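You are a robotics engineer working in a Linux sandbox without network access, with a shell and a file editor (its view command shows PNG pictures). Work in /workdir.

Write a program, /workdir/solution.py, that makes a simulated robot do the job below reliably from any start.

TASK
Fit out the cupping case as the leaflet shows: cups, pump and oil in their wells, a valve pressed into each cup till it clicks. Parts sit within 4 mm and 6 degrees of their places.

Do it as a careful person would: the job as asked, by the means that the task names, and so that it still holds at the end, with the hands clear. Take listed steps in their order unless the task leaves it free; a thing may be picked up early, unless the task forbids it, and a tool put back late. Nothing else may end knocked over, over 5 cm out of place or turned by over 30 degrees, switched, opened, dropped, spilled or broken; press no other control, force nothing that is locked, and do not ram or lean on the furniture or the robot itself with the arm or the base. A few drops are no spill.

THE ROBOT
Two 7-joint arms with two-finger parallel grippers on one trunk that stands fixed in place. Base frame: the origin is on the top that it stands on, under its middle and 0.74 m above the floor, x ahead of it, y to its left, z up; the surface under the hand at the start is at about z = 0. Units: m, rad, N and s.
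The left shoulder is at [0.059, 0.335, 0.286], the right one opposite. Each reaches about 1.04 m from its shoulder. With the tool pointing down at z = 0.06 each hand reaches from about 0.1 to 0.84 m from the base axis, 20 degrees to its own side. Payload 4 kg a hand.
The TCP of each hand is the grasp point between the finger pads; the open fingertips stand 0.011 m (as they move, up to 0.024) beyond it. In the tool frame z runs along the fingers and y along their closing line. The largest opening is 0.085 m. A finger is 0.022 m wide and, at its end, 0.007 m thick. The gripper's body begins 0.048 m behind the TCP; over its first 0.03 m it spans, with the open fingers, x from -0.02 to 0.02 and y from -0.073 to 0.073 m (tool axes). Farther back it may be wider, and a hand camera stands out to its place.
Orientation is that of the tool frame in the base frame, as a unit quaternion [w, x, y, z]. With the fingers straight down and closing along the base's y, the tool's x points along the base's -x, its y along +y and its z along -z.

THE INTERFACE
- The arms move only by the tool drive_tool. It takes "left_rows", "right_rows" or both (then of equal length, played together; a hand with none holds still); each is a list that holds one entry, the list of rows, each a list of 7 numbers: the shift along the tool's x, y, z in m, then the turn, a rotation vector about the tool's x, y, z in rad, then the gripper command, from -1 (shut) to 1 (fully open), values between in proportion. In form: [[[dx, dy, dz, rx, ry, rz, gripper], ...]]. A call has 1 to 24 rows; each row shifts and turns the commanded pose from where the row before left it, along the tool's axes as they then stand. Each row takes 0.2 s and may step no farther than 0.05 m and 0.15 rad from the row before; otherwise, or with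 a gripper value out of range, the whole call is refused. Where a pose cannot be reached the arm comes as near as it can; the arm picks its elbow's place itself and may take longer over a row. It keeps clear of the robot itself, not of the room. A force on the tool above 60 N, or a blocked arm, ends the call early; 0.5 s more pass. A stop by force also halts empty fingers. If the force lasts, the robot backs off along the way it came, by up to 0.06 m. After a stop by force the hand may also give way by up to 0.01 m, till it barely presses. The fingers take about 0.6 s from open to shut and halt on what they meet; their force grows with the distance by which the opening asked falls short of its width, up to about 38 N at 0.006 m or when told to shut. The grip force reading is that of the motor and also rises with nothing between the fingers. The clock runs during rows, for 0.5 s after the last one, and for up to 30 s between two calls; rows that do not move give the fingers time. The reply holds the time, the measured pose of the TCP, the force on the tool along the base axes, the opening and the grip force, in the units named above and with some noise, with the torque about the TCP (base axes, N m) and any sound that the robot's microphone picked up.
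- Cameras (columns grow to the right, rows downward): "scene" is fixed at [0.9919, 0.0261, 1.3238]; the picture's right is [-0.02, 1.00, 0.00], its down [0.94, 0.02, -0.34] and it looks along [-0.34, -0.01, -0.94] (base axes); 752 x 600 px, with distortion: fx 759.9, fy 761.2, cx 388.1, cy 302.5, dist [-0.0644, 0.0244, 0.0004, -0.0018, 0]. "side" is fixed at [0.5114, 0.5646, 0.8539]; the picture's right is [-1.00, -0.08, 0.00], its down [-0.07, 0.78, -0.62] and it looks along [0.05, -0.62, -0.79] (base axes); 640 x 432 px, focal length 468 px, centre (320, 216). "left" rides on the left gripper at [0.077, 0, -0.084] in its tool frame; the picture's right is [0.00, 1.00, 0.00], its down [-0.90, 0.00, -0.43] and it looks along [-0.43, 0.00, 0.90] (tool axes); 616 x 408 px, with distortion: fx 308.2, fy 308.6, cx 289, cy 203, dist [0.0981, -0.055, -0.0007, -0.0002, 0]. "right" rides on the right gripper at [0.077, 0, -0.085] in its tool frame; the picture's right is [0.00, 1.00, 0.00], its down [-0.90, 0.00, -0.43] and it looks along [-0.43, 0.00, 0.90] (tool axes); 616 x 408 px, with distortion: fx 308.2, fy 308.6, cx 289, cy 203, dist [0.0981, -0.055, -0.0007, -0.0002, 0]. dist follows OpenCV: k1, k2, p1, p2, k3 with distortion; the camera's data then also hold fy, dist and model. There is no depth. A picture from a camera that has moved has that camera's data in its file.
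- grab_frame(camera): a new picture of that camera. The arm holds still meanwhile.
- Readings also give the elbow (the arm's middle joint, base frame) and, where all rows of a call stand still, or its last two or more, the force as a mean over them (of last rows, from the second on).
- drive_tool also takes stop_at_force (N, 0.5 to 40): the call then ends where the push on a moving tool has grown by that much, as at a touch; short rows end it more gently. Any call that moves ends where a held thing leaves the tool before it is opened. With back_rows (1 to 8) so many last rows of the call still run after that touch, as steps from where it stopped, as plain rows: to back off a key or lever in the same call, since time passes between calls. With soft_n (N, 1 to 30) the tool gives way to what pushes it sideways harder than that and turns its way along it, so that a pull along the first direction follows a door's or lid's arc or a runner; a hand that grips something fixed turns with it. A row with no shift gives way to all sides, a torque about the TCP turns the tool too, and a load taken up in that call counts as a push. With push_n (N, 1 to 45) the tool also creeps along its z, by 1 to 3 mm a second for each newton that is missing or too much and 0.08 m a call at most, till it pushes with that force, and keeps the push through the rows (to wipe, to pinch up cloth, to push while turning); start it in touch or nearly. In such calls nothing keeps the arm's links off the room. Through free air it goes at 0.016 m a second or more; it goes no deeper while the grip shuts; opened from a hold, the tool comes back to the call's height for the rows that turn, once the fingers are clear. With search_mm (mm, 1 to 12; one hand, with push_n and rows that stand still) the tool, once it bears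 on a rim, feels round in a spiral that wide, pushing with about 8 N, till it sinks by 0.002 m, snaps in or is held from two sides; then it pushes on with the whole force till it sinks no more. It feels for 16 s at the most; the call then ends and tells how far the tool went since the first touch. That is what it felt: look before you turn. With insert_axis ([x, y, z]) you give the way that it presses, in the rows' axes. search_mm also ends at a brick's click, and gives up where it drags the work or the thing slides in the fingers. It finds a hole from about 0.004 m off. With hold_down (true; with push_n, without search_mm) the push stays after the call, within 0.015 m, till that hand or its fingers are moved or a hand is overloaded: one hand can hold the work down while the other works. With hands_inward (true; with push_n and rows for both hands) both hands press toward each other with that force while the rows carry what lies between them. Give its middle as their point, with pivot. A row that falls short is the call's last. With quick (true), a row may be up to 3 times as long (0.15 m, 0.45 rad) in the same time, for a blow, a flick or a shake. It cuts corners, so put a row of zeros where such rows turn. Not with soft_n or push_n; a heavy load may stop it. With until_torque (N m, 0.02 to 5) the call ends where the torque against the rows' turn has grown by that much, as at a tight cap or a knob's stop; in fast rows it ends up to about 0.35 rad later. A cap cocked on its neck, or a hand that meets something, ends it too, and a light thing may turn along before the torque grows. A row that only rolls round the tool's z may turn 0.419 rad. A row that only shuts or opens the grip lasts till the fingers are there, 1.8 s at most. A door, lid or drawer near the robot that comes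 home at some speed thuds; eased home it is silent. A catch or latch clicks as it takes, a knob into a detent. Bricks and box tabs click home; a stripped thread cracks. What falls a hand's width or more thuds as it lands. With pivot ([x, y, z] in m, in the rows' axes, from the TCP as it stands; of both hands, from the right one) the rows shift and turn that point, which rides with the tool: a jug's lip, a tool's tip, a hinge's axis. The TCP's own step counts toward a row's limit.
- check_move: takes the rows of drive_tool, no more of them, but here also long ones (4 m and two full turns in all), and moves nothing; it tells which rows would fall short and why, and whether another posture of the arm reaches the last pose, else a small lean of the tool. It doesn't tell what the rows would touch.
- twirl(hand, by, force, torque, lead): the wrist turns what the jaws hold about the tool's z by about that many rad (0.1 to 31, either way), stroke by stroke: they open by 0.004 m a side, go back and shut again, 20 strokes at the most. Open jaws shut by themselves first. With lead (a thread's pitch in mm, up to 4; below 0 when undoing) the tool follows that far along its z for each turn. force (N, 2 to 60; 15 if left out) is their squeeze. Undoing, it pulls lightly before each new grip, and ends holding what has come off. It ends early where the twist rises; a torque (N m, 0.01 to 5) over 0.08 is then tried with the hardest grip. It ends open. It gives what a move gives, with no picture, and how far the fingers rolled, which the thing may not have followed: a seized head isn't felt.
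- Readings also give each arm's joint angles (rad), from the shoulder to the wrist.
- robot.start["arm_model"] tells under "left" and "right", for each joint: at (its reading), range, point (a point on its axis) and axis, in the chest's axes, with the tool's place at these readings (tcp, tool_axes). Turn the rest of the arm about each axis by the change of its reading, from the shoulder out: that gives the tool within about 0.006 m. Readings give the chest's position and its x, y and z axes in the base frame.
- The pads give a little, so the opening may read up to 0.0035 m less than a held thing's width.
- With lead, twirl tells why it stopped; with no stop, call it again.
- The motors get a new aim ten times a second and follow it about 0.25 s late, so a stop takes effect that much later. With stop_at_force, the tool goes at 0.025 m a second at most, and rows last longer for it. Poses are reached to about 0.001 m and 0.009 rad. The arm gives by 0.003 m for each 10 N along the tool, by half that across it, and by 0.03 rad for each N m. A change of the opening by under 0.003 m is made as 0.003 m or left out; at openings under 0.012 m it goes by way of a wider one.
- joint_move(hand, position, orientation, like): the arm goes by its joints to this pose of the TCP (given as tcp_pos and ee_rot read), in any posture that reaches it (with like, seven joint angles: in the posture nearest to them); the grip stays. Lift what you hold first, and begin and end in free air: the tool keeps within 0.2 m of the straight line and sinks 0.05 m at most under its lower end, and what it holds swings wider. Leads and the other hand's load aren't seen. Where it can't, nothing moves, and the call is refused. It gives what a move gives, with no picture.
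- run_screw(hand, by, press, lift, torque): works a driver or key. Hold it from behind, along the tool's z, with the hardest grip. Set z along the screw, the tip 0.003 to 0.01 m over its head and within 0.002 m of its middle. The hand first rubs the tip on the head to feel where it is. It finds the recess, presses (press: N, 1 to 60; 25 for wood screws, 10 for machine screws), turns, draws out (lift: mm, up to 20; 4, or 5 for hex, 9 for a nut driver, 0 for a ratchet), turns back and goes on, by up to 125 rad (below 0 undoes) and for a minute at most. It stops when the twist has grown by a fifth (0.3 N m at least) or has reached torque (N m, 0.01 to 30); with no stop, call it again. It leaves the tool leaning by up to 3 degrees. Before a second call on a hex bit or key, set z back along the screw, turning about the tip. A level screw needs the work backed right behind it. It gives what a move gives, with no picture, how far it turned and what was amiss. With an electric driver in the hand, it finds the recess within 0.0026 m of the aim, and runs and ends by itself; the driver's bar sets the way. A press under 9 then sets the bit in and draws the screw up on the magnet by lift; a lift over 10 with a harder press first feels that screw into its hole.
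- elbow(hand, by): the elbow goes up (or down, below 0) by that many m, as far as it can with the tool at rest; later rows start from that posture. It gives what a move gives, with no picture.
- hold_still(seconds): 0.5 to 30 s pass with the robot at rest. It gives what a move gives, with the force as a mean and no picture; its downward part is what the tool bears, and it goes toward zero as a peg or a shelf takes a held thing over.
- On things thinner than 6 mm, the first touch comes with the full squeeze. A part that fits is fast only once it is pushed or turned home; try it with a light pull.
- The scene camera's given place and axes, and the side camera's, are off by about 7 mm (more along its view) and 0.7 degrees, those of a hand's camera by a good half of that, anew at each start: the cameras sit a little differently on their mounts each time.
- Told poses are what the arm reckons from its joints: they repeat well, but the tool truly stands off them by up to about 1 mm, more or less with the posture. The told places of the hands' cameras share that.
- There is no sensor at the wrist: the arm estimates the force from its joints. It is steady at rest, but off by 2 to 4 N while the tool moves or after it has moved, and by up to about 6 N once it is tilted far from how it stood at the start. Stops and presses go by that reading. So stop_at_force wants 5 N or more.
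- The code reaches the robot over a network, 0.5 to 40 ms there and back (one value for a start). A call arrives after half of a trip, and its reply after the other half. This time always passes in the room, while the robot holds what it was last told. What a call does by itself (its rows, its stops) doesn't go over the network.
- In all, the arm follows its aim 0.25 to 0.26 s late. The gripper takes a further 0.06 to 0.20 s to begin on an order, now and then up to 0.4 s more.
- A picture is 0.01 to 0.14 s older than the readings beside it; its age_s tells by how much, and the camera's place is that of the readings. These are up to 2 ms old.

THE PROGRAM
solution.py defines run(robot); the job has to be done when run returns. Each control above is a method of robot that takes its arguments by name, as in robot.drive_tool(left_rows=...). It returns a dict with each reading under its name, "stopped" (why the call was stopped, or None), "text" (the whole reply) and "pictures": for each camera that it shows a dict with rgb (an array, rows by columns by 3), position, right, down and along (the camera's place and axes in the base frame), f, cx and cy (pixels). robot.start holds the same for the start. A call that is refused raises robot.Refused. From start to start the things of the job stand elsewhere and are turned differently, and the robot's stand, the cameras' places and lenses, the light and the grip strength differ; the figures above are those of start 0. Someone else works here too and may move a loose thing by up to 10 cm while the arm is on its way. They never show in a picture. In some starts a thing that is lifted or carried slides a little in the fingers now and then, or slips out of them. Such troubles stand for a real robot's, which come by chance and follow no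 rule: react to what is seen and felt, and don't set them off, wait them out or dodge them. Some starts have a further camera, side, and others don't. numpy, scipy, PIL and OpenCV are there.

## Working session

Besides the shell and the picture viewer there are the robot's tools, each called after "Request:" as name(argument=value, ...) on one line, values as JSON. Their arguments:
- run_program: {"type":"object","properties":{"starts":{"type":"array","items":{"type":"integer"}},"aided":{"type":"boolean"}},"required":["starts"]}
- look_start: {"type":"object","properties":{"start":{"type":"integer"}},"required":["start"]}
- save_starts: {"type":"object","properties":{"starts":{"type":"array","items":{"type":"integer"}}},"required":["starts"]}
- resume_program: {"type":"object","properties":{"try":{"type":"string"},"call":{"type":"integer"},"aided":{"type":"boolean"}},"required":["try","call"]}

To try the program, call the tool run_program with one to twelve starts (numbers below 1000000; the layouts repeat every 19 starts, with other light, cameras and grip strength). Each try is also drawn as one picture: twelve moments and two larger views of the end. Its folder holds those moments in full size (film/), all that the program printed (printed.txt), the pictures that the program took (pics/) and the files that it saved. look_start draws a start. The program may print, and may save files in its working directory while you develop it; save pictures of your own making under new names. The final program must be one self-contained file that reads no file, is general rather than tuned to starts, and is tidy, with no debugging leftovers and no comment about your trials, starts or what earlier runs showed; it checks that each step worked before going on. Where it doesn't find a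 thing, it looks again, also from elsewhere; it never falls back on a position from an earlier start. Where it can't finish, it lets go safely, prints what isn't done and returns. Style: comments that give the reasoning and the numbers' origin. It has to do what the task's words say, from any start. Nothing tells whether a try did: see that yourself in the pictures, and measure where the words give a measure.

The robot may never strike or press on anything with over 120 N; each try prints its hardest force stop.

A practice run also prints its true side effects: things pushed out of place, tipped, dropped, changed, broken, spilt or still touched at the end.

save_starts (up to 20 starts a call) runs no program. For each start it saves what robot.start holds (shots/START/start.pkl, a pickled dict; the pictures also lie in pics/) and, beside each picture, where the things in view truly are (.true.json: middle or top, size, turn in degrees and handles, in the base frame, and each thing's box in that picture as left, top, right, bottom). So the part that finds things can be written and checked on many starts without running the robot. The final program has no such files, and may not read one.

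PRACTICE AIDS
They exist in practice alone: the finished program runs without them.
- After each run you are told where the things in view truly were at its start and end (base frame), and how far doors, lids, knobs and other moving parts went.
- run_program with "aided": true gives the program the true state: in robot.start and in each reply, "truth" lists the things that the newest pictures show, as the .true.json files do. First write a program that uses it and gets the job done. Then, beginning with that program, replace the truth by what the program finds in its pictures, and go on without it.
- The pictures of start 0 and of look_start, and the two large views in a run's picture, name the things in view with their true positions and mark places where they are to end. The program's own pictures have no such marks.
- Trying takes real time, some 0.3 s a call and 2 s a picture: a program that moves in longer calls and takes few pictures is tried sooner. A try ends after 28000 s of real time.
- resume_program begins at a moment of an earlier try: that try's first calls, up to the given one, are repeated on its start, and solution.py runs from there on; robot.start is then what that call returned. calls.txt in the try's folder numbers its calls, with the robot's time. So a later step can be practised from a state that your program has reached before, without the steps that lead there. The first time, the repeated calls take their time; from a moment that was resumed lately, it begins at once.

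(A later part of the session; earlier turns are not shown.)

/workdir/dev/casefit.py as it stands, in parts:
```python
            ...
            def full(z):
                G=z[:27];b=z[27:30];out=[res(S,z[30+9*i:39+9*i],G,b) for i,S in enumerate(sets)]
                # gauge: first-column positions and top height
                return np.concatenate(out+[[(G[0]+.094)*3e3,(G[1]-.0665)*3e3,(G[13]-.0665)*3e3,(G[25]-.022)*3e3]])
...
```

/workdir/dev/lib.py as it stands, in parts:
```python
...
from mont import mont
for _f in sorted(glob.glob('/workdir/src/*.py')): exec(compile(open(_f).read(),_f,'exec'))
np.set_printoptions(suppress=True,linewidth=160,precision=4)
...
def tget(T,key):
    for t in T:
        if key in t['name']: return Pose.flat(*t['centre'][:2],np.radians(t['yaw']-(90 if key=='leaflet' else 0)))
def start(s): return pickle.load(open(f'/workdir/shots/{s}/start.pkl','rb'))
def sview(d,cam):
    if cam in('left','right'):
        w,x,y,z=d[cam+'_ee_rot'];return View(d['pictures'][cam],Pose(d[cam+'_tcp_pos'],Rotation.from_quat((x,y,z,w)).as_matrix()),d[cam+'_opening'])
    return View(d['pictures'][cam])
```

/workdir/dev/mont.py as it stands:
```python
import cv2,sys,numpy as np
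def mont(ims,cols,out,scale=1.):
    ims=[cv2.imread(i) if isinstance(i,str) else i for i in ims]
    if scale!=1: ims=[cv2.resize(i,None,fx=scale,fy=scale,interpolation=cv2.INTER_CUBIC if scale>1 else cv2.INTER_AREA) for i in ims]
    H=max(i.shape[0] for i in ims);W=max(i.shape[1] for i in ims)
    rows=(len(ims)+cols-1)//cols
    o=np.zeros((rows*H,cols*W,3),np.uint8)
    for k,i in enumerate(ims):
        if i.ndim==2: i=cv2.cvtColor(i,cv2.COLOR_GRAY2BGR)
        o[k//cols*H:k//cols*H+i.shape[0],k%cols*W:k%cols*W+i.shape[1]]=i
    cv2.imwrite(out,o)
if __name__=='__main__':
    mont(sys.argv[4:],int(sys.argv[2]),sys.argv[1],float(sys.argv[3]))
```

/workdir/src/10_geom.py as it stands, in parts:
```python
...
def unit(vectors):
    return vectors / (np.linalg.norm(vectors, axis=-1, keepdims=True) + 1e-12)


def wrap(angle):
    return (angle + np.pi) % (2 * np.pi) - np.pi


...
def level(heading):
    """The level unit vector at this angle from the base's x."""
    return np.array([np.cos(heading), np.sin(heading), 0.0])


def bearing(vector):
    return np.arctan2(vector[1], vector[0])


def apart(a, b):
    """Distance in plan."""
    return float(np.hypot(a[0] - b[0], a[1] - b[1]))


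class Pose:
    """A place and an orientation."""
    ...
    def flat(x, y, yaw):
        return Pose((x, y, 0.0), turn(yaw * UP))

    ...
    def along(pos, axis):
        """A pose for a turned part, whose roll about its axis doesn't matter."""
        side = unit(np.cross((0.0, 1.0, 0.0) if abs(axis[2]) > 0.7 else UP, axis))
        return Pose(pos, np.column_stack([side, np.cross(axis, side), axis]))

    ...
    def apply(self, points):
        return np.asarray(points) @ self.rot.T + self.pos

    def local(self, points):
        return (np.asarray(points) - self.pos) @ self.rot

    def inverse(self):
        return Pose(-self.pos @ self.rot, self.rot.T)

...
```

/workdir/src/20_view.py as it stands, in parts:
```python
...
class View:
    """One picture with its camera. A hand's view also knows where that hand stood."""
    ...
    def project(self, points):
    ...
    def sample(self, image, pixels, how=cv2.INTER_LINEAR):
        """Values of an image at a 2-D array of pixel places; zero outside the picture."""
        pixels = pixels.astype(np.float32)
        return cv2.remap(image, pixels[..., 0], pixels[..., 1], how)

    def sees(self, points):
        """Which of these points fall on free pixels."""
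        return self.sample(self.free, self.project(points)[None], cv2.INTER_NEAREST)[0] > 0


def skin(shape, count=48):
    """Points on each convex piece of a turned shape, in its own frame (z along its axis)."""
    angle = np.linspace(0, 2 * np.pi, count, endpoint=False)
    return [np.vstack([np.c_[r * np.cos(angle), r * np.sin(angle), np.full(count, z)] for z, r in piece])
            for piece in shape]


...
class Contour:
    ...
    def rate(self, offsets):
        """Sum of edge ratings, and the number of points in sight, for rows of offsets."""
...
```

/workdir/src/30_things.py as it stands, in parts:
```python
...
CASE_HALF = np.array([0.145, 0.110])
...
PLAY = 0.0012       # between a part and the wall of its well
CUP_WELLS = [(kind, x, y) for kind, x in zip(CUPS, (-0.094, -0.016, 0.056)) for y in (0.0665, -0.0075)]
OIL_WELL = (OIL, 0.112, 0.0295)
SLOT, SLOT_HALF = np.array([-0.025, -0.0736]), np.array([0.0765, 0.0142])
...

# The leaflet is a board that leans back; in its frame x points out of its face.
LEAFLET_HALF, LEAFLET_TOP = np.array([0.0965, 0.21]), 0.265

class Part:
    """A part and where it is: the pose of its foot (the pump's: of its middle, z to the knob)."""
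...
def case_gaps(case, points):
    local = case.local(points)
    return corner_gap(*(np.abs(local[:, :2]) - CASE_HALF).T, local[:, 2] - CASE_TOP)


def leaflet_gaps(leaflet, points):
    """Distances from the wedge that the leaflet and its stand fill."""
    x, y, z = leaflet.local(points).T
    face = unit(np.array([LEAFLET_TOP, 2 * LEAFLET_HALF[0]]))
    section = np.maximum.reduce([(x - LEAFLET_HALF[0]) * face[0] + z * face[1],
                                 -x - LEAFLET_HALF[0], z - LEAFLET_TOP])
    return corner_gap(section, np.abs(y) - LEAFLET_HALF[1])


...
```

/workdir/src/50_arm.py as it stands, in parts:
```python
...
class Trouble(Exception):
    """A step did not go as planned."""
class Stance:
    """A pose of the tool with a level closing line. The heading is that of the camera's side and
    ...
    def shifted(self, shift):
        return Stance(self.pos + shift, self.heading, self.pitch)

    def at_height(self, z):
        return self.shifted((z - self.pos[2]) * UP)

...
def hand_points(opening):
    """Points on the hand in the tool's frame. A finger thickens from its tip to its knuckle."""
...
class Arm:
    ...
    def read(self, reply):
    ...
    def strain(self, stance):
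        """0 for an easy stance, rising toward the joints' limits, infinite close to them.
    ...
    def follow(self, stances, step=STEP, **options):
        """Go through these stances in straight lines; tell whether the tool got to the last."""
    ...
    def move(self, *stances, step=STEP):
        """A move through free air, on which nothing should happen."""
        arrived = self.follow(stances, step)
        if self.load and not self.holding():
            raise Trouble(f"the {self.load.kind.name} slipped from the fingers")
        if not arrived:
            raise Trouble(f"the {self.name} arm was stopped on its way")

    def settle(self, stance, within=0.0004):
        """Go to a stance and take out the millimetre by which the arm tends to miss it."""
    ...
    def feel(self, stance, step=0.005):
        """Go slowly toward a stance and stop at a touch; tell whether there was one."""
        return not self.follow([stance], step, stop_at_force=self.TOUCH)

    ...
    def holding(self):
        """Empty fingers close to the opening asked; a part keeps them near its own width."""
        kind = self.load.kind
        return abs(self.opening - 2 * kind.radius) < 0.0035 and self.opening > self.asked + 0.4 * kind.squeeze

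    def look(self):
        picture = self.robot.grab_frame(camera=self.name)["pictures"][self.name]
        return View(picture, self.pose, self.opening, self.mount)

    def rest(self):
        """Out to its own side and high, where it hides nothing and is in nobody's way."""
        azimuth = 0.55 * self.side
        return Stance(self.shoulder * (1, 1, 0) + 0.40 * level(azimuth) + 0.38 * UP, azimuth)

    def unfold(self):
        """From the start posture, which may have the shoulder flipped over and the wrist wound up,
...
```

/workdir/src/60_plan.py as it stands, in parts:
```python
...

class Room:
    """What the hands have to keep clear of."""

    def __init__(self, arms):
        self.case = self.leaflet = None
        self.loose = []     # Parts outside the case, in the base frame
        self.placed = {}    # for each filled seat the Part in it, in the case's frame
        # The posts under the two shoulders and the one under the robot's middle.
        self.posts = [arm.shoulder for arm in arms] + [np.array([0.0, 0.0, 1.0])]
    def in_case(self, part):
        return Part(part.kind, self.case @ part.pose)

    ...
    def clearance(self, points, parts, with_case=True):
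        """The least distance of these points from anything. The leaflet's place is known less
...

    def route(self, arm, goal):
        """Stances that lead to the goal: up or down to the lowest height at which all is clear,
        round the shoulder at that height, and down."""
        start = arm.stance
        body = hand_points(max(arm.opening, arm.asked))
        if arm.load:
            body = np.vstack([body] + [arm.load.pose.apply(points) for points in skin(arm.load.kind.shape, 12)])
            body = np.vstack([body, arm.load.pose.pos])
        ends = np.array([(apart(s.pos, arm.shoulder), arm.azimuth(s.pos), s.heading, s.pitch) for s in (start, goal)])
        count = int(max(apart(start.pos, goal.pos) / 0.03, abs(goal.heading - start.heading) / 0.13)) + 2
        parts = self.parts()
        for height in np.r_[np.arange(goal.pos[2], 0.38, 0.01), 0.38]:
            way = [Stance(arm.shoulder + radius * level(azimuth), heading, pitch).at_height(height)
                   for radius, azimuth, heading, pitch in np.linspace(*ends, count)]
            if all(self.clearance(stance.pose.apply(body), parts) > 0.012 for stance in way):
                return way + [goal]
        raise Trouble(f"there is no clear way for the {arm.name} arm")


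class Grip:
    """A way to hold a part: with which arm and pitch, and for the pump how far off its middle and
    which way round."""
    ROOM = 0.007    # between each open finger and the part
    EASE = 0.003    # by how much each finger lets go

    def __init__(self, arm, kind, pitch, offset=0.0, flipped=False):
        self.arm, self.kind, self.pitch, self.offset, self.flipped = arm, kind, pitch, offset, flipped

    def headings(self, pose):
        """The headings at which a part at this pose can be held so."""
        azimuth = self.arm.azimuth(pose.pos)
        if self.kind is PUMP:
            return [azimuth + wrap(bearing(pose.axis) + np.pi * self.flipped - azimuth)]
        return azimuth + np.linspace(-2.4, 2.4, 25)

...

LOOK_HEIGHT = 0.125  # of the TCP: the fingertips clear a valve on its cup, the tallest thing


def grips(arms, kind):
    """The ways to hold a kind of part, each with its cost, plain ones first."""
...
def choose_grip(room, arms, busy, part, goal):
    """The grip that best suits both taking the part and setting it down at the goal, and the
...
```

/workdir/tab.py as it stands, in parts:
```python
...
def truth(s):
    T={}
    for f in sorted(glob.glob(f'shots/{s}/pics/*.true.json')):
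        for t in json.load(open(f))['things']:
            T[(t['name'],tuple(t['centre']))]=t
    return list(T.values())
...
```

View /workdir/v/a.png

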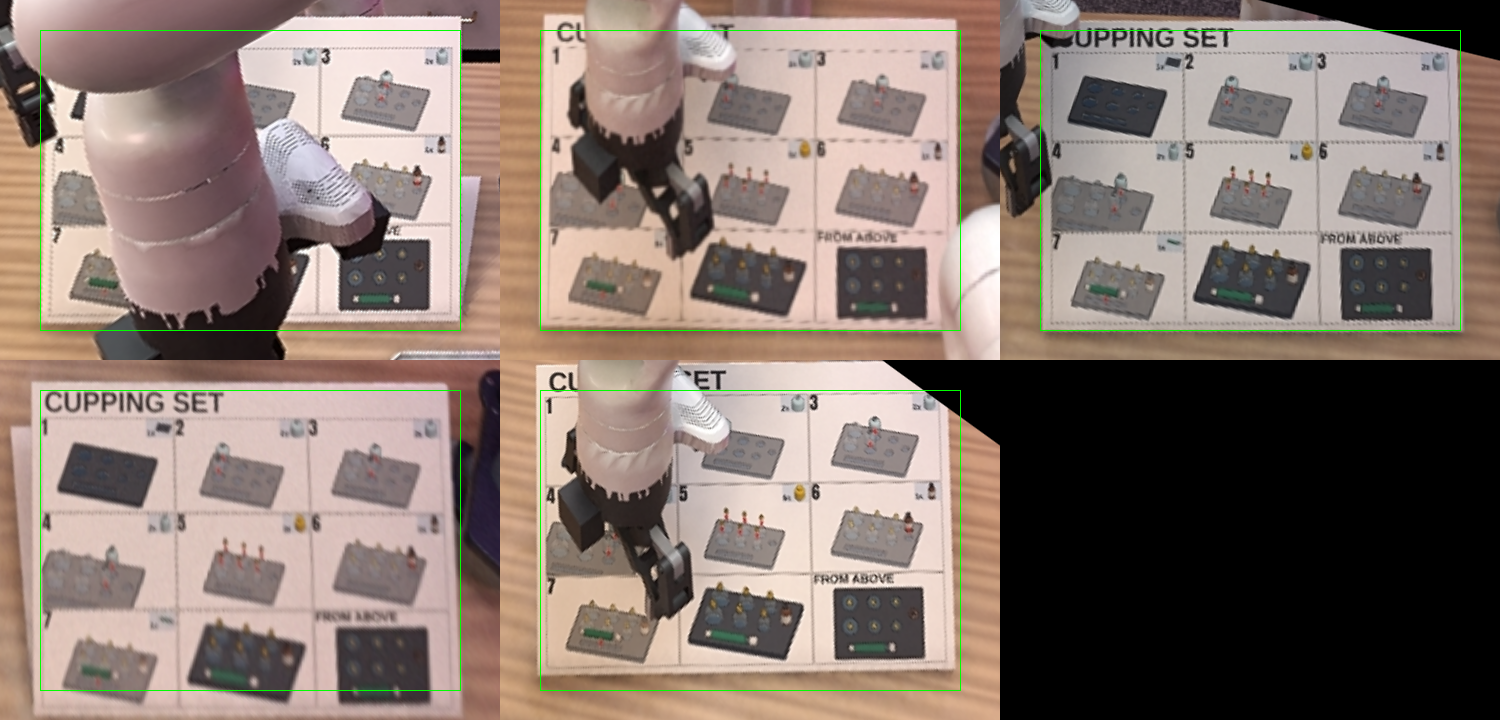

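```bash
cd /workdir && python3 - <<'E'
s=open('src/30_things.py').read()
s=s.replace('''# The leaflet is a board that leans back; in its frame x points out of its face.
LEAFLET_HALF, LEAFLET_TOP = np.array([0.0965, 0.21]), 0.265''','''# The leaflet is a board that leans back at 60 degrees on a stand; x points out of its face.
LEAFLET_HALF, LEAFLET_TOP, LEAFLET_RUN = np.array([0.0965, 0.21]), 0.265, 0.153''')
s=s.replace("unit(np.array([LEAFLET_TOP, 2 * LEAFLET_HALF[0]]))","unit(np.array([LEAFLET_TOP, LEAFLET_RUN]))")
open('src/30_things.py','w').write(s)
E
cat > src/40_find.py <<'E'
# ----------------------------------------------------------------------------------------------
# Finding the case and the leaflet anywhere on the table
# ----------------------------------------------------------------------------------------------

# Weights on the logarithms of red, green and blue.
LIGHT = np.array([1, 1, 1], np.float32) / 3
BLUE = np.array([-1, 0, 1], np.float32)
CYAN = np.array([-1, 0.5, 0.5], np.float32)
YELLOW = np.array([0.5, 0.5, -1], np.float32)
GREEN = np.array([-0.5, 1, -0.5], np.float32)


def grid(*axes):
    return np.stack(np.meshgrid(*axes, indexing="ij"), -1).reshape(-1, len(axes))


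def blurred(view, colour, size):
    """One colour measure of a view, smoothed over about that size at the table's distance."""
    return cv2.GaussianBlur(view.log @ colour, (0, 0), size * view.focal[0] / view.pos[2])


def likeness(view, image, points, pattern, places):
    """For each place (x, y, yaw) of a pattern of points, its correlation with the picture.
    What is out of sight counts against the place only mildly."""
    result = []
    for some in np.array_split(places, len(places) // 2000 + 1):
        cos, sin = np.cos(some[:, 2:]), np.sin(some[:, 2:])
        x, y, z = points.T
        pixels = view.project(np.stack([some[:, :1] + cos * x - sin * y, some[:, 1:2] + sin * x + cos * y,
                                        np.broadcast_to(z, (len(some), len(z)))], -1))
        seen = view.sample(view.free, pixels, cv2.INTER_NEAREST) > 0
        count = seen.sum(1, keepdims=True) + 1e-6
        a, b = ((values - (values * seen).sum(1, keepdims=True) / count) * seen
                for values in (view.sample(image, pixels), pattern))
        floor = 0.03 ** 2 * count[:, 0]  # so that the grain of a plain surface doesn't correlate
        result.append((a * b).sum(1) / np.sqrt(((a * a).sum(1) + floor) * (b * b).sum(1) + 1e-9)
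                      * np.sqrt(seen.mean(1)))
    return np.concatenate(result)


def climb(rate, places, step):
    """From each of these places go uphill in ever smaller steps; give the best and its rating."""
    around = grid(*[(-1, 0, 1)] * 3) * step
    for scale in (1, 1, 0.5, 0.5, 0.25, 0.25, 0.12, 0.12, 0.06):
        options = places[:, None] + scale * around
        ratings = rate(options.reshape(-1, 3)).reshape(len(places), -1)
        places = options[np.arange(len(places)), ratings.argmax(1)]
    best = ratings.max(1).argmax()
    return Pose.flat(*places[best]), ratings[best].max()


def table_places(view, step, yaws):
    """Places within the arms' reach that a view shows."""
    xy = grid(np.arange(0.0, 0.9, step), np.arange(-0.7, 0.7, step))
    xy = xy[view.sees(np.c_[xy, np.zeros(len(xy))]) | view.sees(np.c_[xy, np.full(len(xy), 0.1)])]
    return np.c_[np.repeat(xy, len(yaws), 0), np.tile(yaws, len(xy))]


def well_depths(xy):
    """How far points of the case's top lie inside the nearest well or the slot."""
    wells = [kind.radius + PLAY - np.hypot(*(xy - (x, y)).T) for kind, x, y in CUP_WELLS + [OIL_WELL]]
    return np.max(wells + [(SLOT_HALF - np.abs(xy - SLOT)).min(1)], 0)


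def find_case(view):
    """The case's pose to about a centimetre, and how sure that is (0 to 1). The case is a bluish
    rectangle on the wood; its bluer wells tell which way round it lies."""
    edge = grid(np.linspace(-0.165, 0.165, 10), np.linspace(-0.13, 0.13, 8))
    edge_pattern = (np.abs(edge) < CASE_HALF).all(1).astype(float)
    top = grid(np.linspace(-0.132, 0.132, 29), np.linspace(-0.098, 0.098, 22))
    top_pattern = np.clip(well_depths(top) / 0.006, -1, 1)
    edge, top = np.c_[edge, np.full(len(edge), 0.011)], np.c_[top, np.full(len(top), 0.015)]
    coarse, fine = blurred(view, BLUE, 0.008), blurred(view, BLUE, 0.003)
    places = table_places(view, 0.02, np.arange(0, np.pi, np.pi / 15))
    places = places[np.argsort(-likeness(view, coarse, edge, edge_pattern, places))[:25]]
    return climb(lambda options: 0.3 * likeness(view, coarse, edge, edge_pattern, options)
                 + 0.7 * likeness(view, fine, top, top_pattern, options),
                 np.vstack([places, places + (0, 0, np.pi)]), (0.01, 0.01, 0.09))


def find_leaflet(view):
    """The leaflet's pose and how sure that is. It shows three rows of three drawings on white;
    the first and the last two are the darkest."""
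    across, up = grid(np.linspace(-0.2, 0.2, 19), np.linspace(0.04, 0.86, 12)).T
    drawings = zip(grid((0.72, 0.42, 0.155), (-0.133, 0.0, 0.133)), (2.2, 1, 1, 1, 1, 1, 1, 2.2, 2.2))
    pattern = -sum(shade * np.exp(-((across - y) / 0.046) ** 4 - ((up - z) / 0.095) ** 4) for (z, y), shade in drawings)
    points = np.c_[LEAFLET_HALF[0] - LEAFLET_RUN * up, across, LEAFLET_TOP * up]
    image = blurred(view, LIGHT, 0.006)
    places = table_places(view, 0.025, np.arange(0, 2 * np.pi, np.pi / 15))
    places = places[np.argsort(-likeness(view, image, points[::2], pattern[::2], places))[:30]]
    return climb(lambda options: likeness(view, image, points, pattern, options), places, (0.012, 0.012, 0.1))
E
cat > /tmp/b.py <<'E'
exec(open('/workdir/dev/lib.py').read())
import time
def err(p,t): return '  n/a' if t is None else '%4d mm %5.1f deg'%(apart(p.pos,t.pos)*1e3,np.degrees(wrap(bearing(p.rot[:,0])-bearing(t.rot[:,0]))))
t0=time.time()
for s in range(38):
    T=truth(s%19)+truth(s%19+19);v=sview(start(s),'scene')
    c,q=find_case(v);l,r=find_leaflet(v)
    print(s,'case %.2f'%q,err(c,tget(T,'case')),'| leaflet %.2f'%r,err(l,tget(T,'leaflet')),l.pos[:2].round(3),np.degrees(bearing(l.rot[:,0])).round())
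print(time.time()-t0)
E
python3 /tmp/b.py
```

```text
0 case 0.94   13 mm  -0.7 deg | leaflet 0.55   18 mm   0.5 deg [ 0.244 -0.185] 45.0
1 case 0.70   17 mm   0.4 deg | leaflet 0.81   15 mm   1.1 deg [ 0.243 -0.234] 49.0
2 case 0.71    8 mm   0.8 deg | leaflet 0.57   n/a [0.178 0.002] 5.0
3 case 0.47   42 mm  90.7 deg | leaflet 0.75   19 mm  -0.3 deg [0.438 0.074] -35.0
4 case 0.91    2 mm  -0.0 deg | leaflet 0.46  166 mm 174.1 deg [ 0.381 -0.087] -143.0
5 case 0.94    7 mm  -0.2 deg | leaflet 0.47   n/a [ 0.282 -0.419] 3.0
6 case 0.94    4 mm  -0.3 deg | leaflet 0.49   n/a [0.125 0.019] 170.0
7 case 0.68    9 mm   0.1 deg | leaflet 0.50    8 mm   7.4 deg [ 0.277 -0.231] 52.0
8 case 0.79    6 mm   1.4 deg | leaflet 0.39   n/a [0.674 0.375] 85.0
9 case 0.78    6 mm  -0.1 deg | leaflet 0.77   11 mm   0.7 deg [ 0.254 -0.2  ] 60.0
10 case 0.93   15 mm   0.1 deg | leaflet 0.82   17 mm   0.5 deg [ 0.188 -0.011] -3.0
11 case 0.94    9 mm  -0.1 deg | leaflet 0.46  582 mm -53.7 deg [ 0.817 -0.378] -8.0
12 case 0.93    3 mm   0.1 deg | leaflet 0.47    1 mm   0.7 deg [ 0.215 -0.229] 44.0
13 case 0.90   27 mm  -0.8 deg | leaflet 0.74   29 mm  -0.6 deg [ 0.243 -0.188] 44.0
14 case 0.92   11 mm   0.3 deg | leaflet 0.52   n/a [ 0.187 -0.036] -6.0
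15 case 0.94   13 mm  -0.3 deg | leaflet 0.55   18 mm   2.5 deg [ 0.248 -0.225] 47.0
16 case 0.67   13 mm  -0.0 deg | leaflet 0.50   17 mm  -0.1 deg [ 0.27  -0.198] 46.0
17 case 0.68   17 mm   0.6 deg | leaflet 0.56   22 mm   3.3 deg [ 0.272 -0.201] 50.0
18 case 0.92    8 mm   0.7 deg | leaflet 0.50   14 mm  14.1 deg [ 0.326 -0.268] 69.0
19 case 0.94   17 mm  -0.7 deg | leaflet 0.85   18 mm  -0.0 deg [ 0.26  -0.199] 45.0
20 case 0.93    4 mm  -0.4 deg | leaflet 0.81    6 mm   0.7 deg [ 0.255 -0.216] 49.0
21 case 0.92    6 mm   0.2 deg | leaflet 0.53   n/a [ 0.196 -0.127] 5.0
22 case 0.47   53 mm  90.4 deg | leaflet 0.69    7 mm  -0.3 deg [0.448 0.084] -35.0
23 case 0.81   11 mm   0.4 deg | leaflet 0.64   12 mm  -0.7 deg [ 0.25  -0.181] 42.0
24 case 0.74   10 mm   0.2 deg | leaflet 0.51   n/a [0.296 0.014] 8.0
25 case 0.93    3 mm   0.0 deg | leaflet 0.48   n/a [ 0.312 -0.02 ] 169.0
26 case 0.76   11 mm   0.1 deg | leaflet 0.53   14 mm   0.5 deg [ 0.282 -0.233] 45.0
27 case 0.93    8 mm  -0.8 deg | leaflet 0.60   n/a [0.182 0.054] -2.0
28 case 0.74   16 mm  -0.0 deg | leaflet 0.57   12 mm  -0.4 deg [ 0.25  -0.192] 59.0
29 case 0.92    7 mm   0.4 deg | leaflet 0.42  170 mm -77.3 deg [0.122 0.147] -80.0
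30 case 0.79   10 mm   0.7 deg | leaflet 0.50    4 mm   1.1 deg [ 0.26 -0.22] 47.0
31 case 0.90    4 mm  -0.8 deg | leaflet 0.49   82 mm  24.7 deg [ 0.286 -0.182] 68.0
32 case 0.87   11 mm  -0.4 deg | leaflet 0.48    9 mm   3.3 deg [ 0.255 -0.224] 48.0
33 case 0.91   20 mm  -0.1 deg | leaflet 0.46   n/a [0.187 0.124] -5.0
34 case 0.92    8 mm   0.4 deg | leaflet 0.57   10 mm   2.5 deg [ 0.257 -0.225] 47.0
35 case 0.84   13 mm   0.5 deg | leaflet 0.58   15 mm  -0.9 deg [ 0.261 -0.219] 45.0
36 case 0.55   12 mm   0.9 deg | leaflet 0.55   13 mm  -0.4 deg [ 0.259 -0.201] 47.0
37 case 0.63   18 mm   0.8 deg | leaflet 0.49  103 mm -65.2 deg [ 0.312 -0.38 ] -10.0
55.226057291030884
```

```bash
cd /workdir && python3 - <<'E'
s=open('src/60_plan.py').read()
a=s.index('    def route(self, arm, goal):');b=s.index('class Grip')
s=s[:a]+'''    def route(self, arm, goal):
        """Stances that lead round the shoulder to the goal, no higher than it takes to be clear."""
        start = arm.stance
        body = hand_points(max(arm.opening, arm.asked))
        if arm.load:
            body = np.vstack([body, arm.load.pose.apply(np.vstack(skin(arm.load.kind.shape, 12) + [np.zeros(3)]))])
        ends = [(apart(s.pos, arm.shoulder), arm.azimuth(s.pos), s.pos[2], s.heading, s.pitch) for s in (start, goal)]
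        count = int(max(apart(start.pos, goal.pos) / 0.03, abs(goal.heading - start.heading) / 0.13)) + 2
        parts = self.parts()
        for floor in np.arange(min(start.pos[2], goal.pos[2]), 0.385, 0.01):
            way = [Stance(arm.shoulder + radius * level(azimuth), heading, pitch).at_height(max(z, floor))
                   for radius, azimuth, z, heading, pitch in np.linspace(*ends, count)]
            if all(self.clearance(stance.pose.apply(body), parts) > 0.01 for stance in way):
                return way + [goal]
        raise Trouble(f"there is no clear way for the {arm.name} arm")

    def vantage(self, arm, point, height, twist=0.0):
        """A stance from which the arm's camera looks at a point, as nearly over it as can be."""
        body, parts = hand_points(arm.WIDEST), self.parts()
        shifts = grid(*[np.linspace(-0.18, 0.18, 13)] * 2, [0.0])
        for shift in shifts[np.argsort(np.linalg.norm(shifts, axis=1))]:
            stance = Stance(point + shift, arm.azimuth(point + shift) + twist).at_height(height)
            if arm.strain(stance) < 0.8 and (height >= HIGH or self.clearance(stance.pose.apply(body), parts) > 0.02):
                return stance
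        return None


'''+s[b:]
s=s.replace('''LOOK_HEIGHT = 0.125  # of the TCP: the fingertips clear a valve on its cup, the tallest thing


''','')
s=s.replace('''class Room:''','''# Heights of the TCP at which the fingertips clear the tallest part, a valve on its cup, and at
# which they clear the leaflet.
LOOK_HEIGHT, HIGH = 0.125, 0.32


class Room:''')
open('src/60_plan.py','w').write(s)
E
cat > src/70_job.py <<'E'
# ----------------------------------------------------------------------------------------------
# The job
# ----------------------------------------------------------------------------------------------

class Job:
    def __init__(self, robot):
        self.robot = robot
        self.arms = [Arm(robot, "right"), Arm(robot, "left")]
        self.room = Room(self.arms)
        self.busy = None    # the one arm that is away from its rest

    def use(self, arm):
        if self.busy not in (None, arm):
            self.busy.move(*self.room.route(self.busy, self.busy.rest()))
        self.busy = arm

    def scene(self):
        self.use(None)
        return View(self.robot.grab_frame(camera="scene")["pictures"]["scene"])

    def look_from(self, arm, stance):
        self.use(arm)
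        if arm.asked < arm.WIDEST:
            arm.grip(arm.WIDEST)
        arm.move(*self.room.route(arm, stance))
        return arm.look()

    def prepare(self):
        room = self.room
        for arm in self.arms:
            arm.unfold()
        scene = self.scene()
        room.case, _ = find_case(scene)
        room.leaflet, sure = find_leaflet(scene)
        note("scene leaflet", sure, room.leaflet.pos)
        for arm in self.arms[::-1]:
            self.use(arm)
            arm.move(room.vantage(arm, room.case.pos, HIGH))
            views = [arm.look()]
            leaflet, surer = find_leaflet(views[0])
            note("hand leaflet", surer, leaflet.pos)
            if surer > min(sure, 0.7):
                room.leaflet, sure = leaflet, surer
            if leaflet_gaps(room.leaflet, room.case.apply([seat.pose.pos for seat in SEATS])).min() < 0.01:
                raise Trouble("the leaflet stands over the case")
            for height, twist in ((0.2, -1.6), (0.13, -0.5), (0.2, 0.5), (0.15, 1.6)):
                views.append(self.look_from(arm, room.vantage(arm, room.case.pos, height, twist)))
            arm.mount, room.case = calibrate(views, room.case)
        self.update(scene)

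    def update(self, view):
        update_parts(self.room, view)

    def survey(self):
        self.update(self.scene())

    def take(self, seat):
        room, kind = self.room, seat.kind
        for _ in range(4):
            if not any(part.kind is kind for part in room.loose):
                self.survey()
            choice = [part for part in room.loose if part.kind is kind]
            if not choice:
                raise Trouble(f"no {kind.name} is to be seen")
            part = min(choice, key=lambda part: apart(part.pose.pos, room.case.pos))
            grip, stance = choose_grip(room, self.arms, self.busy, part, room.case @ seat.pose)
            arm = grip.arm
            tag("look")
            view = self.look_from(arm, stance.at_height(LOOK_HEIGHT))
            self.update(view)
            seen = [other for other in room.loose if other.kind is kind and apart(other.pose.pos, part.pose.pos) < 0.03]
            if seen:
                part = min(seen, key=lambda other: apart(other.pose.pos, part.pose.pos))
                stance = grip.best(room, part.pose, room.parts(), False, arm.stance.heading)[1]
                if stance:
                    break
            note("MOVED before look")
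        else:
            raise Trouble(f"the {kind.name} is not where it was seen")
        note("grip", arm.name, grip.pitch, grip.offset, "twist", stance.heading - arm.azimuth(stance.pos))
        arm.grip(2 * (kind.radius + grip.ROOM))
        height = kind.radius if kind is PUMP else kind.top
        above = stance.shifted((height - kind.tips + 0.006) * UP)
        arm.move(above.at_height(max(LOOK_HEIGHT, above.pos[2])))
        arm.settle(above, 0.001)
        if arm.feel(stance):
            raise Trouble(f"the fingers met something on their way down to the {kind.name}")
        tag("around")
        pose = fit_part([view, arm.look()], part)
        if pose is None or apart(pose.pos, part.pose.pos) > 0.006:
            raise Trouble(f"the {kind.name} is not between the fingers")
        part.pose = pose
        arm.settle(grip.stance(pose, stance.heading), 0.0008)
        arm.grip(2 * kind.radius - kind.squeeze)
        held = arm.pose.inverse() @ pose
        held.pos[1] = 0.0
        arm.load = Part(kind, held)
        room.loose.remove(part)
        note("gripped", arm.opening, arm.grip_force)
        if not arm.holding():
            raise Trouble(f"the fingers did not close on the {kind.name}")
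        tag("gripped")
        arm.look()
        arm.move(arm.stance.shifted(0.03 * UP), step=0.015)
        return grip

    def aim(self, arm, goal, heading):
        """The stance that brings the held part to the goal, however it lies in the fingers."""
        held = arm.load.pose
        x, _, z = held.axis
        pitch = np.arctan(z / x) if arm.load.kind is PUMP else np.arctan2(x, -z)
        stance = Stance(goal.pos, heading, pitch)
        return stance.shifted(-stance.pose.rot @ held.pos)

    def put(self, grip, seat):
        room, arm, kind = self.room, grip.arm, seat.kind
        rise = STEM if kind is VALVE else FOAM_TOP - WELL_FLOOR
        for _ in range(3):
            goal = room.case @ seat.pose
            stance = grip.best(room, goal, room.parts(), True, arm.stance.heading)[1]
            if stance is None:
                raise Trouble(f"the {kind.name}'s place is out of reach")
            arm.move(*room.route(arm, self.aim(arm, goal, stance.heading).shifted((rise + 0.012) * UP)))
            tag("over")
            view = arm.look()
            arm.load.pose = fit_held(view, arm.load)
            room.case = fit_case(view, room, arm.load)
            if apart((room.case @ seat.pose).pos, goal.pos) < 0.006:
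                break
            note("CASE MOVED")
        goal = room.case @ seat.pose
        if kind is VALVE:
            cup = room.in_case(room.placed[SEATS[SEATS.index(seat) - 6]])
            goal = Pose(fit_part([view], cup).apply((0, 0, cup.kind.top - STEM)))
        target = self.aim(arm, goal, grip.headings(goal)[0] if kind is PUMP else stance.heading)
        arm.settle(target.shifted((rise + 0.003) * UP))
        tag("near")
        arm.look()
        if kind is VALVE:
            self.press(arm, target)
        else:
            # The pump is let go where the fingertips reach the foam.
            last = 0.0035 if kind is PUMP else -0.0015
            touched = arm.feel(target.shifted(last * UP), 0.003)
            note("lowered", touched, (arm.pose.pos - target.pos) * 1e3, arm.force)
            if arm.pose.pos[2] - target.pos[2] > max(last, 0) + 0.003:
                raise Trouble(f"the {kind.name} did not go into its well")
        arm.load = None
        arm.grip(2 * (kind.radius + grip.EASE))
        arm.move(arm.stance.at_height(max(LOOK_HEIGHT, arm.stance.pos[2] + 0.03)), step=0.02)
        room.placed[seat] = Part(kind, seat.pose)
        arm.grip(arm.WIDEST)
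        tag("placed")
        arm.look()
        check_placed(room, seat)

    def press(self, arm, target):
        arm.sounds.clear()
        idle = arm.force[2]
        log = []
        for _ in range(16):
            drift = (target.pos - arm.pose.pos) * (1, 1, 0)
            arm.follow([arm.stance.shifted(0.5 * drift - 0.003 * UP)], 0.002)
            log.append("%.1f/%.0f" % ((arm.pose.pos[2] - target.pos[2]) * 1e3, arm.force[2] - idle))
            if arm.sounds or arm.force[2] - idle > 36 or arm.pose.pos[2] < target.pos[2] - 0.004:
                break
        note("press", " ".join(log), arm.sounds, (arm.pose.pos - target.pos) * 1e3)
        arm.follow([arm.stance.shifted(arm.pose.pos - arm.stance.pos)], 0.01)

    def recover(self):
        arm = self.busy
        if arm:
            arm.load = None
            tag("trouble")
            arm.look()
            arm.follow([arm.stance.at_height(max(LOOK_HEIGHT, arm.stance.pos[2]))])
            arm.grip(arm.WIDEST)
            arm.look()
        self.survey()

    def run(self):
        self.prepare()
        for seat in SEATS:
            for _ in range(2):
                try:
                    note("==", SEATS.index(seat), seat.kind.name)
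                    self.put(self.take(seat), seat)
                    break
                except Trouble as trouble:
                    note("TROUBLE", trouble)
                    self.recover()
        self.scene()


def run(robot):
    try:
        Job(robot).run()
    except Trouble as trouble:
        print("Not done:", trouble)
E
cat > dev/hook.py <<'E'

# ---- dev hook ----
import pickle, sys, time, traceback
_LOG, _CALLS, _S = [], [], dict(tag="", job=None, truth=None, clock=0.0, n=0, seen={})
np.set_printoptions(suppress=True, precision=3, linewidth=200)
def tag(t): _S["tag"] = t
def note(*a):
    print("[%d %.0f]" % (_S["n"], _S["clock"]), *[round(float(x), 4) if isinstance(x, (float, np.floating)) else x for x in a], file=_S["out"]); _S["out"].flush()
class _Spy:
    def __init__(self, robot): self._r = robot; self.start = robot.start; self.Refused = robot.Refused
    def __getattr__(self, name):
        def call(**k):
            r = getattr(self._r, name)(**k)
            _S["n"] += 1; _S["clock"] = r.get("clock", _S["clock"]); _S["truth"] = r.get("truth")
            ex = {a: b for a, b in r.items() if not a.startswith(("left_", "right_", "chest")) and a not in ("text", "stopped", "clock", "truth", "pictures") and "joints allow" not in a}
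            if ex and not all("changed by as much" in str(b) or a == "heard" and b == "snap" for a, b in ex.items()): note("   reply", ex)
            if name != "grab_frame":
                _CALLS.append(dict(n=_S["n"], name=name, k=k, r={a: b for a, b in r.items() if a not in ("text", "pictures")}))
            else:
                job = _S["job"]; cam = k["camera"]; arm = {a.name: a for a in job.arms}.get(cam); room = job.room
                pr = lambda p: (p.kind.name, p.pose.pos.copy(), p.pose.rot.copy())
                _LOG.append(dict(n=_S["n"], tag=_S["tag"], cam=cam, pic={a: b for a, b in r["pictures"][cam].items() if a != "rgb"}, truth=r.get("truth"),
                                 p=arm and arm.pose.pos.copy(), R=arm and arm.pose.rot.copy(), w=arm and arm.opening, mount=arm and arm.mount.copy(),
                                 load=arm and arm.load and pr(arm.load), placed={SEATS.index(s): pr(p) for s, p in room.placed.items()},
                                 loose=[pr(p) for p in room.loose], case=room.case and (room.case.pos, room.case.rot), leaflet=room.leaflet and (room.leaflet.pos, room.leaflet.rot)))
            return r
        return call
_init = Job.__init__
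def _init2(self, robot): _S["job"] = self; _init(self, robot)
Job.__init__ = _init2
_vinit = View.__init__
def _vinit2(self, *a, **k): _vinit(self, *a, **k); self.truth = _S["truth"]
View.__init__ = _vinit2
_run = run
def run(robot):
    _S["out"] = open("out.txt", "w"); t0 = time.time()
    try: _run(_Spy(robot))
    except Exception:
        traceback.print_exc(file=_S["out"]); print("CRASH")
    note("END real %.0f s, cpu %.0f s" % (time.time() - t0, time.process_time()))
    pickle.dump(_LOG, open("log.pkl", "wb")); pickle.dump(_CALLS, open("calls.pkl", "wb"))
E
cat > dev/aided.py <<'E'

# ---- aided stand-ins ----
_KN = {'large': LARGE, 'medium': MEDIUM, 'small': SMALL, 'cup valve': VALVE, 'oil': OIL, 'pump': PUMP}
def _tpart(t):
    for k, K in _KN.items():
        if k in t['name']:
            p = Part(K, Pose.along(t['centre'], level(np.radians(t['yaw']))) if K is PUMP else Pose([*t['centre'][:2], t['centre'][2] - K.top / 2])); p.t = t
            return p
def _tparts(view): return [p for p in map(_tpart, view.truth) if p]
def _tcase(view, old):
    for t in view.truth:
        if 'case' in t['name']: return Pose.flat(*t['centre'][:2], np.radians(t['yaw']))
    return old
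def calibrate(views, case): return np.zeros(6), _tcase(views[-1], case)
def fit_case(view, room, load): return _tcase(view, room.case)
def update_parts(room, view):
    found = [p for p in _tparts(view) if case_gaps(room.case, p.pose.pos[None] * (1, 1, 0))[0] > 0 and (p.kind is PUMP or p.t['tilt'] < 20)]
    for p in _tparts(view):
        if p.t['tilt'] > 8: note("   TILTED", p.t)
    keep = [p for p in room.loose if not view.sees(p.pose.pos[None] + 0.02 * UP)[0] and not any(apart(p.pose.pos, q.pose.pos) < 0.01 for q in found)]
    for p in found:
        if room.loose and not any(apart(p.pose.pos, q.pose.pos) < 0.003 for q in room.loose): note("   NEW", p.kind.name, p.pose.pos)
    room.loose = keep + found
def _near(view, kind, pos):
    c = [p for p in _tparts(view) if p.kind is kind]
    return min(c, key=lambda p: np.linalg.norm(p.pose.pos - pos)) if c else None
def fit_part(views, part):
    p = _near(views[-1], part.kind, part.pose.pos)
    return p.pose if p else part.pose
def fit_held(view, load):
    was = view.tool @ load.pose
    p = _near(view, load.kind, was.pos)
    if p is None or np.linalg.norm(p.pose.pos - was.pos) > 0.03:
        note("held: no truth"); return load.pose
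    d = view.tool.local(p.pose.pos) - load.pose.pos
    note("held", "SLID" if np.linalg.norm(d) > 0.0022 or (p.t['tilt'] > 2 and load.kind is not PUMP) else "", d * 1e3, "tilt", p.t['tilt'], p.t['foot_top_z'])
    return Pose(load.pose.pos + d, load.pose.rot)
def check_placed(room, seat):
    class V: truth = _S["truth"]
    case = _tcase(V, room.case); goal = case @ seat.pose
    p = _near(V, seat.kind, goal.pos)
    if p is None: note("placed: no truth"); return
    d = (p.pose.pos - goal.pos) * 1e3
    note("placed", "BAD" if np.abs(d).max() > 2.2 else "", d, "tilt", p.t['tilt'], p.t['yaw'], "case", case.pos[:2])
E
cat > dev/build.py <<'E'
import sys,glob,re
mode=sys.argv[1]
src="\n\n".join(open(f).read().rstrip()+"\n" for f in sorted(glob.glob('/workdir/src/*.py')))
if mode=='final':
    src="".join(l for l in src.splitlines(True) if not re.match(r'\s*(note|tag)\(',l))
else:
    src+=open('/workdir/dev/hook.py').read()
    for f in sys.argv[2:]: src+=open(f'/workdir/dev/{f}.py').read()
compile(src,'solution.py','exec')
open('/workdir/solution.py','w').write(src);print(len(src.splitlines()),'lines')
E
sed -i 's/^for _f in sorted/note=tag=lambda *a:None\nfor _f in sorted/' dev/lib.py
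python3 dev/build.py dev aided
```

```text
1066 lines
```

Request:
run_program(starts=[0], aided=true)

```text
start 0: the program ran to its end; ended at 440 s after 416 calls; force stops 0; side effects: none; picture: runs/009_start0/film.png
truly, at the start (base frame, m): cupping case middle [0.476, -0.026, 0.011], turned -31.0 degrees; large vacuum cup middle [0.519, -0.366, 0.029], turned -137.0 degrees; large vacuum cup middle [0.791, -0.216, 0.033], turned 125.0 degrees; medium vacuum cup middle [0.661, -0.308, 0.033], turned 125.0 degrees; medium vacuum cup middle [0.68, -0.196, 0.033], turned 125.0 degrees; small vacuum cup middle [0.726, -0.262, 0.033], turned 125.0 degrees; small vacuum cup middle [0.745, -0.15, 0.033], turned 125.0 degrees; hand pump middle [0.208, 0.15, 0.017], turned -135.0 degrees; glide oil bottle middle [0.245, 0.119, 0.042], turned 17.0 degrees; cup valve middle [0.375, 0.198, 0.018], turned 135.0 degrees; cup valve middle [0.343, 0.166, 0.018], turned 135.0 degrees; cup valve middle [0.339, 0.233, 0.018], turned 135.0 degrees; cup valve middle [0.308, 0.202, 0.018], turned 135.0 degrees; cup valve middle [0.304, 0.269, 0.018], turned 135.0 degrees; cup valve middle [0.272, 0.237, 0.018], turned 135.0 degrees; leaflet middle [0.241, -0.203, 0.133], turned 135.0 degrees
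truly, at the end (base frame, m): cupping case middle [0.476, -0.026, 0.011], turned -31.0 degrees; large vacuum cup middle [0.429, 0.079, 0.038], turned -84.0 degrees; large vacuum cup middle [0.392, 0.016, 0.038], turned 140.0 degrees; medium vacuum cup middle [0.457, -0.024, 0.038], turned 161.0 degrees; medium vacuum cup middle [0.497, 0.04, 0.038], turned 131.0 degrees; small vacuum cup middle [0.52, -0.061, 0.038], turned 126.0 degrees; small vacuum cup middle [0.559, 0.002, 0.038], turned 120.0 degrees; hand pump middle [0.416, -0.077, 0.022], turned -31.0 degrees; glide oil bottle middle [0.587, -0.059, 0.047], turned 33.0 degrees; cup valve middle [0.392, 0.016, 0.073], turned 136.0 degrees; cup valve middle [0.429, 0.079, 0.074], turned 134.0 degrees; cup valve middle [0.459, -0.024, 0.074], turned 130.0 degrees; cup valve middle [0.497, 0.04, 0.073], turned 134.0 degrees; cup valve middle [0.52, -0.061, 0.073], turned 131.0 degrees; cup valve middle [0.56, 0.003, 0.074], turned 133.0 degrees
```

```bash
cd /workdir && ls runs && cut -c1-220 runs/009_start0/out.txt
```

```text
003_start3
004_start0
005_start2
006_start0
006_start2
006_start9
007_start2
008_start2
009_start0
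[5 18]    reply {'taken': ''}
[5 18] scene leaflet 0.8475 [ 0.247 -0.187  0.   ]
[7 24]    reply {'taken': ''}
[7 24] hand leaflet 0.5164 [ 0.246 -0.198  0.   ]
[9 28]    reply {'taken': ''}
[11 30]    reply {'taken': ''}
[13 33]    reply {'taken': ''}
[15 36]    reply {'taken': ''}
[19 47]    reply {'taken': ''}
[19 47] hand leaflet 0.6076 [ 0.247 -0.199  0.   ]
[21 50]    reply {'taken': ''}
[23 53]    reply {'taken': ''}
[25 56]    reply {'taken': ''}
[27 59]    reply {'taken': ''}
[27 59] == 0 large cup
[30 66]    reply {'taken': ''}
[30 66] grip right 0.0 0.0 twist -1.2
[36 72]    reply {'taken': ''}
[38 74] gripped 0.0512 17.5
[39 74]    reply {'taken': ''}
[42 79]    reply {'taken': ''}
[42 79] held  [ 0.492 -0.038 -0.402] tilt 0 [0.032, 0.09]
[47 82]    reply {'taken': ''}
[48 84] lowered False [ 0.006 -0.049  0.002] [ 0.1 -0.6  4.7]
[52 88]    reply {'taken': ''}
[52 88] placed  [-0.676  0.585 -0.   ] tilt 0 -84.0 case [ 0.476 -0.026]
[52 88] == 1 large cup
[54 92]    reply {'taken': ''}
[54 92] grip right 0.24 0.0 twist -0.2006
[61 98]    reply {'taken': ''}
[66 103] gripped 0.052 17.3
[67 103]    reply {'taken': ''}
[70 108]    reply {'taken': ''}
[70 108] held  [1.306 0.497 0.808] tilt 0 [0.033, 0.092]
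[75 111]    reply {'taken': ''}
[76 113] lowered False [ 0.31  0.15 -0.18] [ 0.3 -1.9  4.2]
[80 117]    reply {'taken': ''}
[80 117] placed  [ 0.437  0.015 -0.   ] tilt 0 140.0 case [ 0.476 -0.026]
[80 117] == 2 medium cup
[82 120]    reply {'taken': ''}
[82 120] grip right 0.0 0.0 twist -0.6
[88 126]    reply {'taken': ''}
[90 128] gripped 0.0416 18.0
[91 128]    reply {'taken': ''}
[94 132]    reply {'taken': ''}
[94 132] held  [-0.     0.809  0.497] tilt 0 [0.032, 0.091]
[99 135]    reply {'taken': ''}
[100 137] lowered False [-0.613  0.328 -0.296] [-0.8 -0.8  5.3]
[104 140]    reply {'taken': ''}
[104 140] placed  [-0.535  0.758 -0.   ] tilt 0 130.0 case [ 0.476 -0.026]
[104 140] == 3 medium cup
[106 144]    reply {'taken': ''}
[106 144] grip right 0.0 0.0 twist -0.4
[113 151]    reply {'taken': ''}
[115 153] gripped 0.0416 17.8
[116 153]    reply {'taken': ''}
[119 157]    reply {'taken': ''}
[119 157] held  [ 0.194  0.573 -0.5  ] tilt 0 [0.031, 0.09]
[123 159]    reply {'taken': ''}
[124 161] lowered True [-0.397  0.333  0.198] [ 0.8 -0.2  3.2]
[128 165]    reply {'taken': ''}
[128 165] placed  [-0.423  0.188 -0.   ] tilt 0 161.0 case [ 0.476 -0.026]
[128 165] == 4 small cup
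[130 168]    reply {'taken': ''}
[130 168] grip right 0.24 0.0 twist 0.0
[136 176]    reply {'taken': ''}
[139 179] gripped 0.0328 17.2
[140 179]    reply {'taken': ''}
[143 182]    reply {'taken': ''}
[143 182] held  [0.143 0.273 0.041] tilt 0 [0.033, 0.091]
[145 183]    reply {'taken': ''}
[146 185] lowered False [ 0.153  0.276 -0.007] [ 0.5 -1.   4.5]
[150 188]    reply {'taken': ''}
[150 188] placed  [ 0.749 -0.159 -0.   ] tilt 0 121.0 case [ 0.476 -0.026]
[150 188] == 5 small cup
[152 192]    reply {'taken': ''}
[152 192] grip right 0.12 0.0 twist -0.0
[158 198]    reply {'taken': ''}
[162 202] gripped 0.0335 18.3
[163 202]    reply {'taken': ''}
[166 205]    reply {'taken': ''}
[166 205] held  [0.492 0.811 0.359] tilt 0 [0.032, 0.09]
[171 208]    reply {'taken': ''}
[172 210] lowered True [-0.161  0.047  0.103] [ 0.7 -0.9  3.8]
[176 214]    reply {'taken': ''}
[176 214] placed  [-0.139  0.271 -0.   ] tilt 0 126.0 case [ 0.476 -0.026]
[176 214] == 6 valve
[178 217]    reply {'taken': ''}
[178 217] grip right 0.0 0.0 twist -1.0
[184 223]    reply {'taken': ''}
[186 225] gripped 0.0148 37.5
[187 225]    reply {'taken': ''}
[190 228]    reply {'taken': ''}
[190 228] held  [ 0.005 -0.14  -0.304] tilt 0 [0.079, 0.105]
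[195 231]    reply {'taken': ''}
[200 236] press 6.8/2 5.6/6 4.6/9 3.8/13 0.9/14 ['snap'] [0.141 0.231 0.9  ]
[205 240]    reply {'taken': ''}
[205 240] placed  [-0.676 -0.415  1.   ] tilt 0 134.0 case [ 0.476 -0.026]
[205 240] == 7 valve
[207 242]    reply {'taken': ''}
[207 242] grip right 0.0 0.0 twist -1.2
[214 248]    reply {'taken': ''}
[217 250] gripped 0.0148 37.8
[218 250]    reply {'taken': ''}
[221 254]    reply {'taken': ''}
[221 254] held  [-0.559 -0.37   0.198] tilt 0 [0.079, 0.105]
[226 257]    reply {'taken': ''}
[234 264] press 7.6/2 6.4/7 5.9/11 5.5/17 4.3/18 3.5/23 0.7/22 -2.6/21 ['snap'] [ 1.452  0.343 -2.597]
[239 268]    reply {'taken': ''}
[239 268] placed  [ 0.437  0.015 -0.   ] tilt 4 136.0 case [ 0.476 -0.026]
[239 268] == 8 valve
[241 271]    reply {'taken': ''}
[241 271] grip right 0.0 0.0 twist -1.0
[246 276]    reply {'taken': ''}
[248 278] gripped 0.0148 38.4
[249 278]    reply {'taken': ''}
[252 282]    reply {'taken': ''}
[252 282] held  [0.682 0.998 0.49 ] tilt 0 [0.077, 0.104]
[257 284]    reply {'taken': ''}
[262 289] press 7.4/2 5.7/6 4.9/10 3.7/12 -0.2/11 ['snap'] [ 0.343  0.034 -0.193]
[267 293]    reply {'taken': ''}
[267 293] placed  [-0.535  0.758 -0.   ] tilt 1 134.0 case [ 0.476 -0.026]
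[267 293] == 9 valve
[269 296]    reply {'taken': ''}
[269 296] grip right 0.0 0.0 twist -1.2
[276 302]    reply {'taken': ''}
[278 304] gripped 0.0148 37.8
[279 304]    reply {'taken': ''}
[282 308]    reply {'taken': ''}
[282 308] held  [-0.193  0.328  0.201] tilt 0 [0.08, 0.106]
[287 311]    reply {'taken': ''}
[295 318] press 7.4/1 6.7/5 5.9/10 5.4/13 4.2/18 3.8/21 2.3/24 -1.0/22 ['snap'] [ 1.777  0.286 -1.001]
[300 323]    reply {'taken': ''}
[300 323] placed  [0.577 0.188 1.   ] tilt 9 130.0 case [ 0.476 -0.026]
[300 323] == 10 valve
[302 326]    reply {'taken': ''}
[302 326]    TILTED {'name': 'cup valve', 'centre': [0.459, -0.024, 0.074], 'size': [0.015, 0.015, 0.026], 'yaw': 130.0, 'tilt': 9, 'foot_top_z': [0.06, 0.089]}
[302 326] grip right 0.0 0.0 twist -0.6
[310 333]    reply {'taken': ''}
[312 335] gripped 0.0148 37.8
[313 335]    reply {'taken': ''}
[316 340]    reply {'taken': ''}
[316 340] held  [-1.046  0.91  -0.294] tilt 0 [0.08, 0.106]
[321 342]    reply {'taken': ''}
[329 350] press 7.8/2 6.9/5 6.4/8 5.7/13 4.6/17 4.5/19 2.7/21 0.3/21 ['snap'] [1.222 1.154 0.295]
[334 354]    reply {'taken': ''}
[334 354] placed  [1.749 0.841 1.   ] tilt 6 133.0 case [ 0.476 -0.026]
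[334 354] == 11 valve
[336 358]    reply {'taken': ''}
[336 358] grip right 0.12 0.0 twist 0.0
[342 363]    reply {'taken': ''}
[344 365] gripped 0.0148 38.3
[345 365]    reply {'taken': ''}
[348 370]    reply {'taken': ''}
[348 370] held  [ 0.427  0.932 -0.353] tilt 1 [0.079, 0.105]
[353 373]    reply {'taken': ''}
[359 379] press 7.4/2 5.9/6 5.4/9 4.4/12 3.6/16 0.1/17 ['snap'] [0.645 0.305 0.102]
[364 383]    reply {'taken': ''}
[364 383] placed  [-0.139  0.271 -0.   ] tilt 0 131.0 case [ 0.476 -0.026]
[364 383] == 12 oil
[366 386]    reply {'taken': ''}
[366 386] grip right 0.0 0.0 twist 0.8
[372 392]    reply {'taken': ''}
[374 394] gripped 0.0296 18.4
[375 394]    reply {'taken': ''}
[378 399]    reply {'taken': ''}
[378 399] held  [-0.269 -0.051 -0.302] tilt 1 [0.033, 0.108]
[383 402]    reply {'taken': ''}
[384 404] lowered False [ 0.112 -0.391  0.4  ] [-1.6 -0.4  5.3]
[388 408]    reply {'taken': ''}
[388 408] placed  [-0.196 -0.602  0.5  ] tilt 0 33.0 case [ 0.476 -0.026]
[388 408] == 13 pump
[390 412]    reply {'taken': ''}
[390 412] grip right 0.0 -0.025 twist -0.4635
[397 418]    reply {'taken': ''}
[399 420] gripped 0.0256 25.2
[400 420]    reply {'taken': ''}
[403 425]    reply {'taken': ''}
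[403 425] held  [-2.091  0.14  -0.335] tilt 6 [0.03, 0.059]
[408 428]    reply {'taken': ''}
[409 429] lowered False [0.177 0.69  3.643] [0.9 0.5 2.8]
[413 434]    reply {'taken': ''}
[413 434] placed  [-0.664 -0.788  0.   ] tilt 0 -31.0 case [ 0.476 -0.026]
[416 440]    reply {'taken': ''}
[416 440] END real 511 s, cpu 6 s
```

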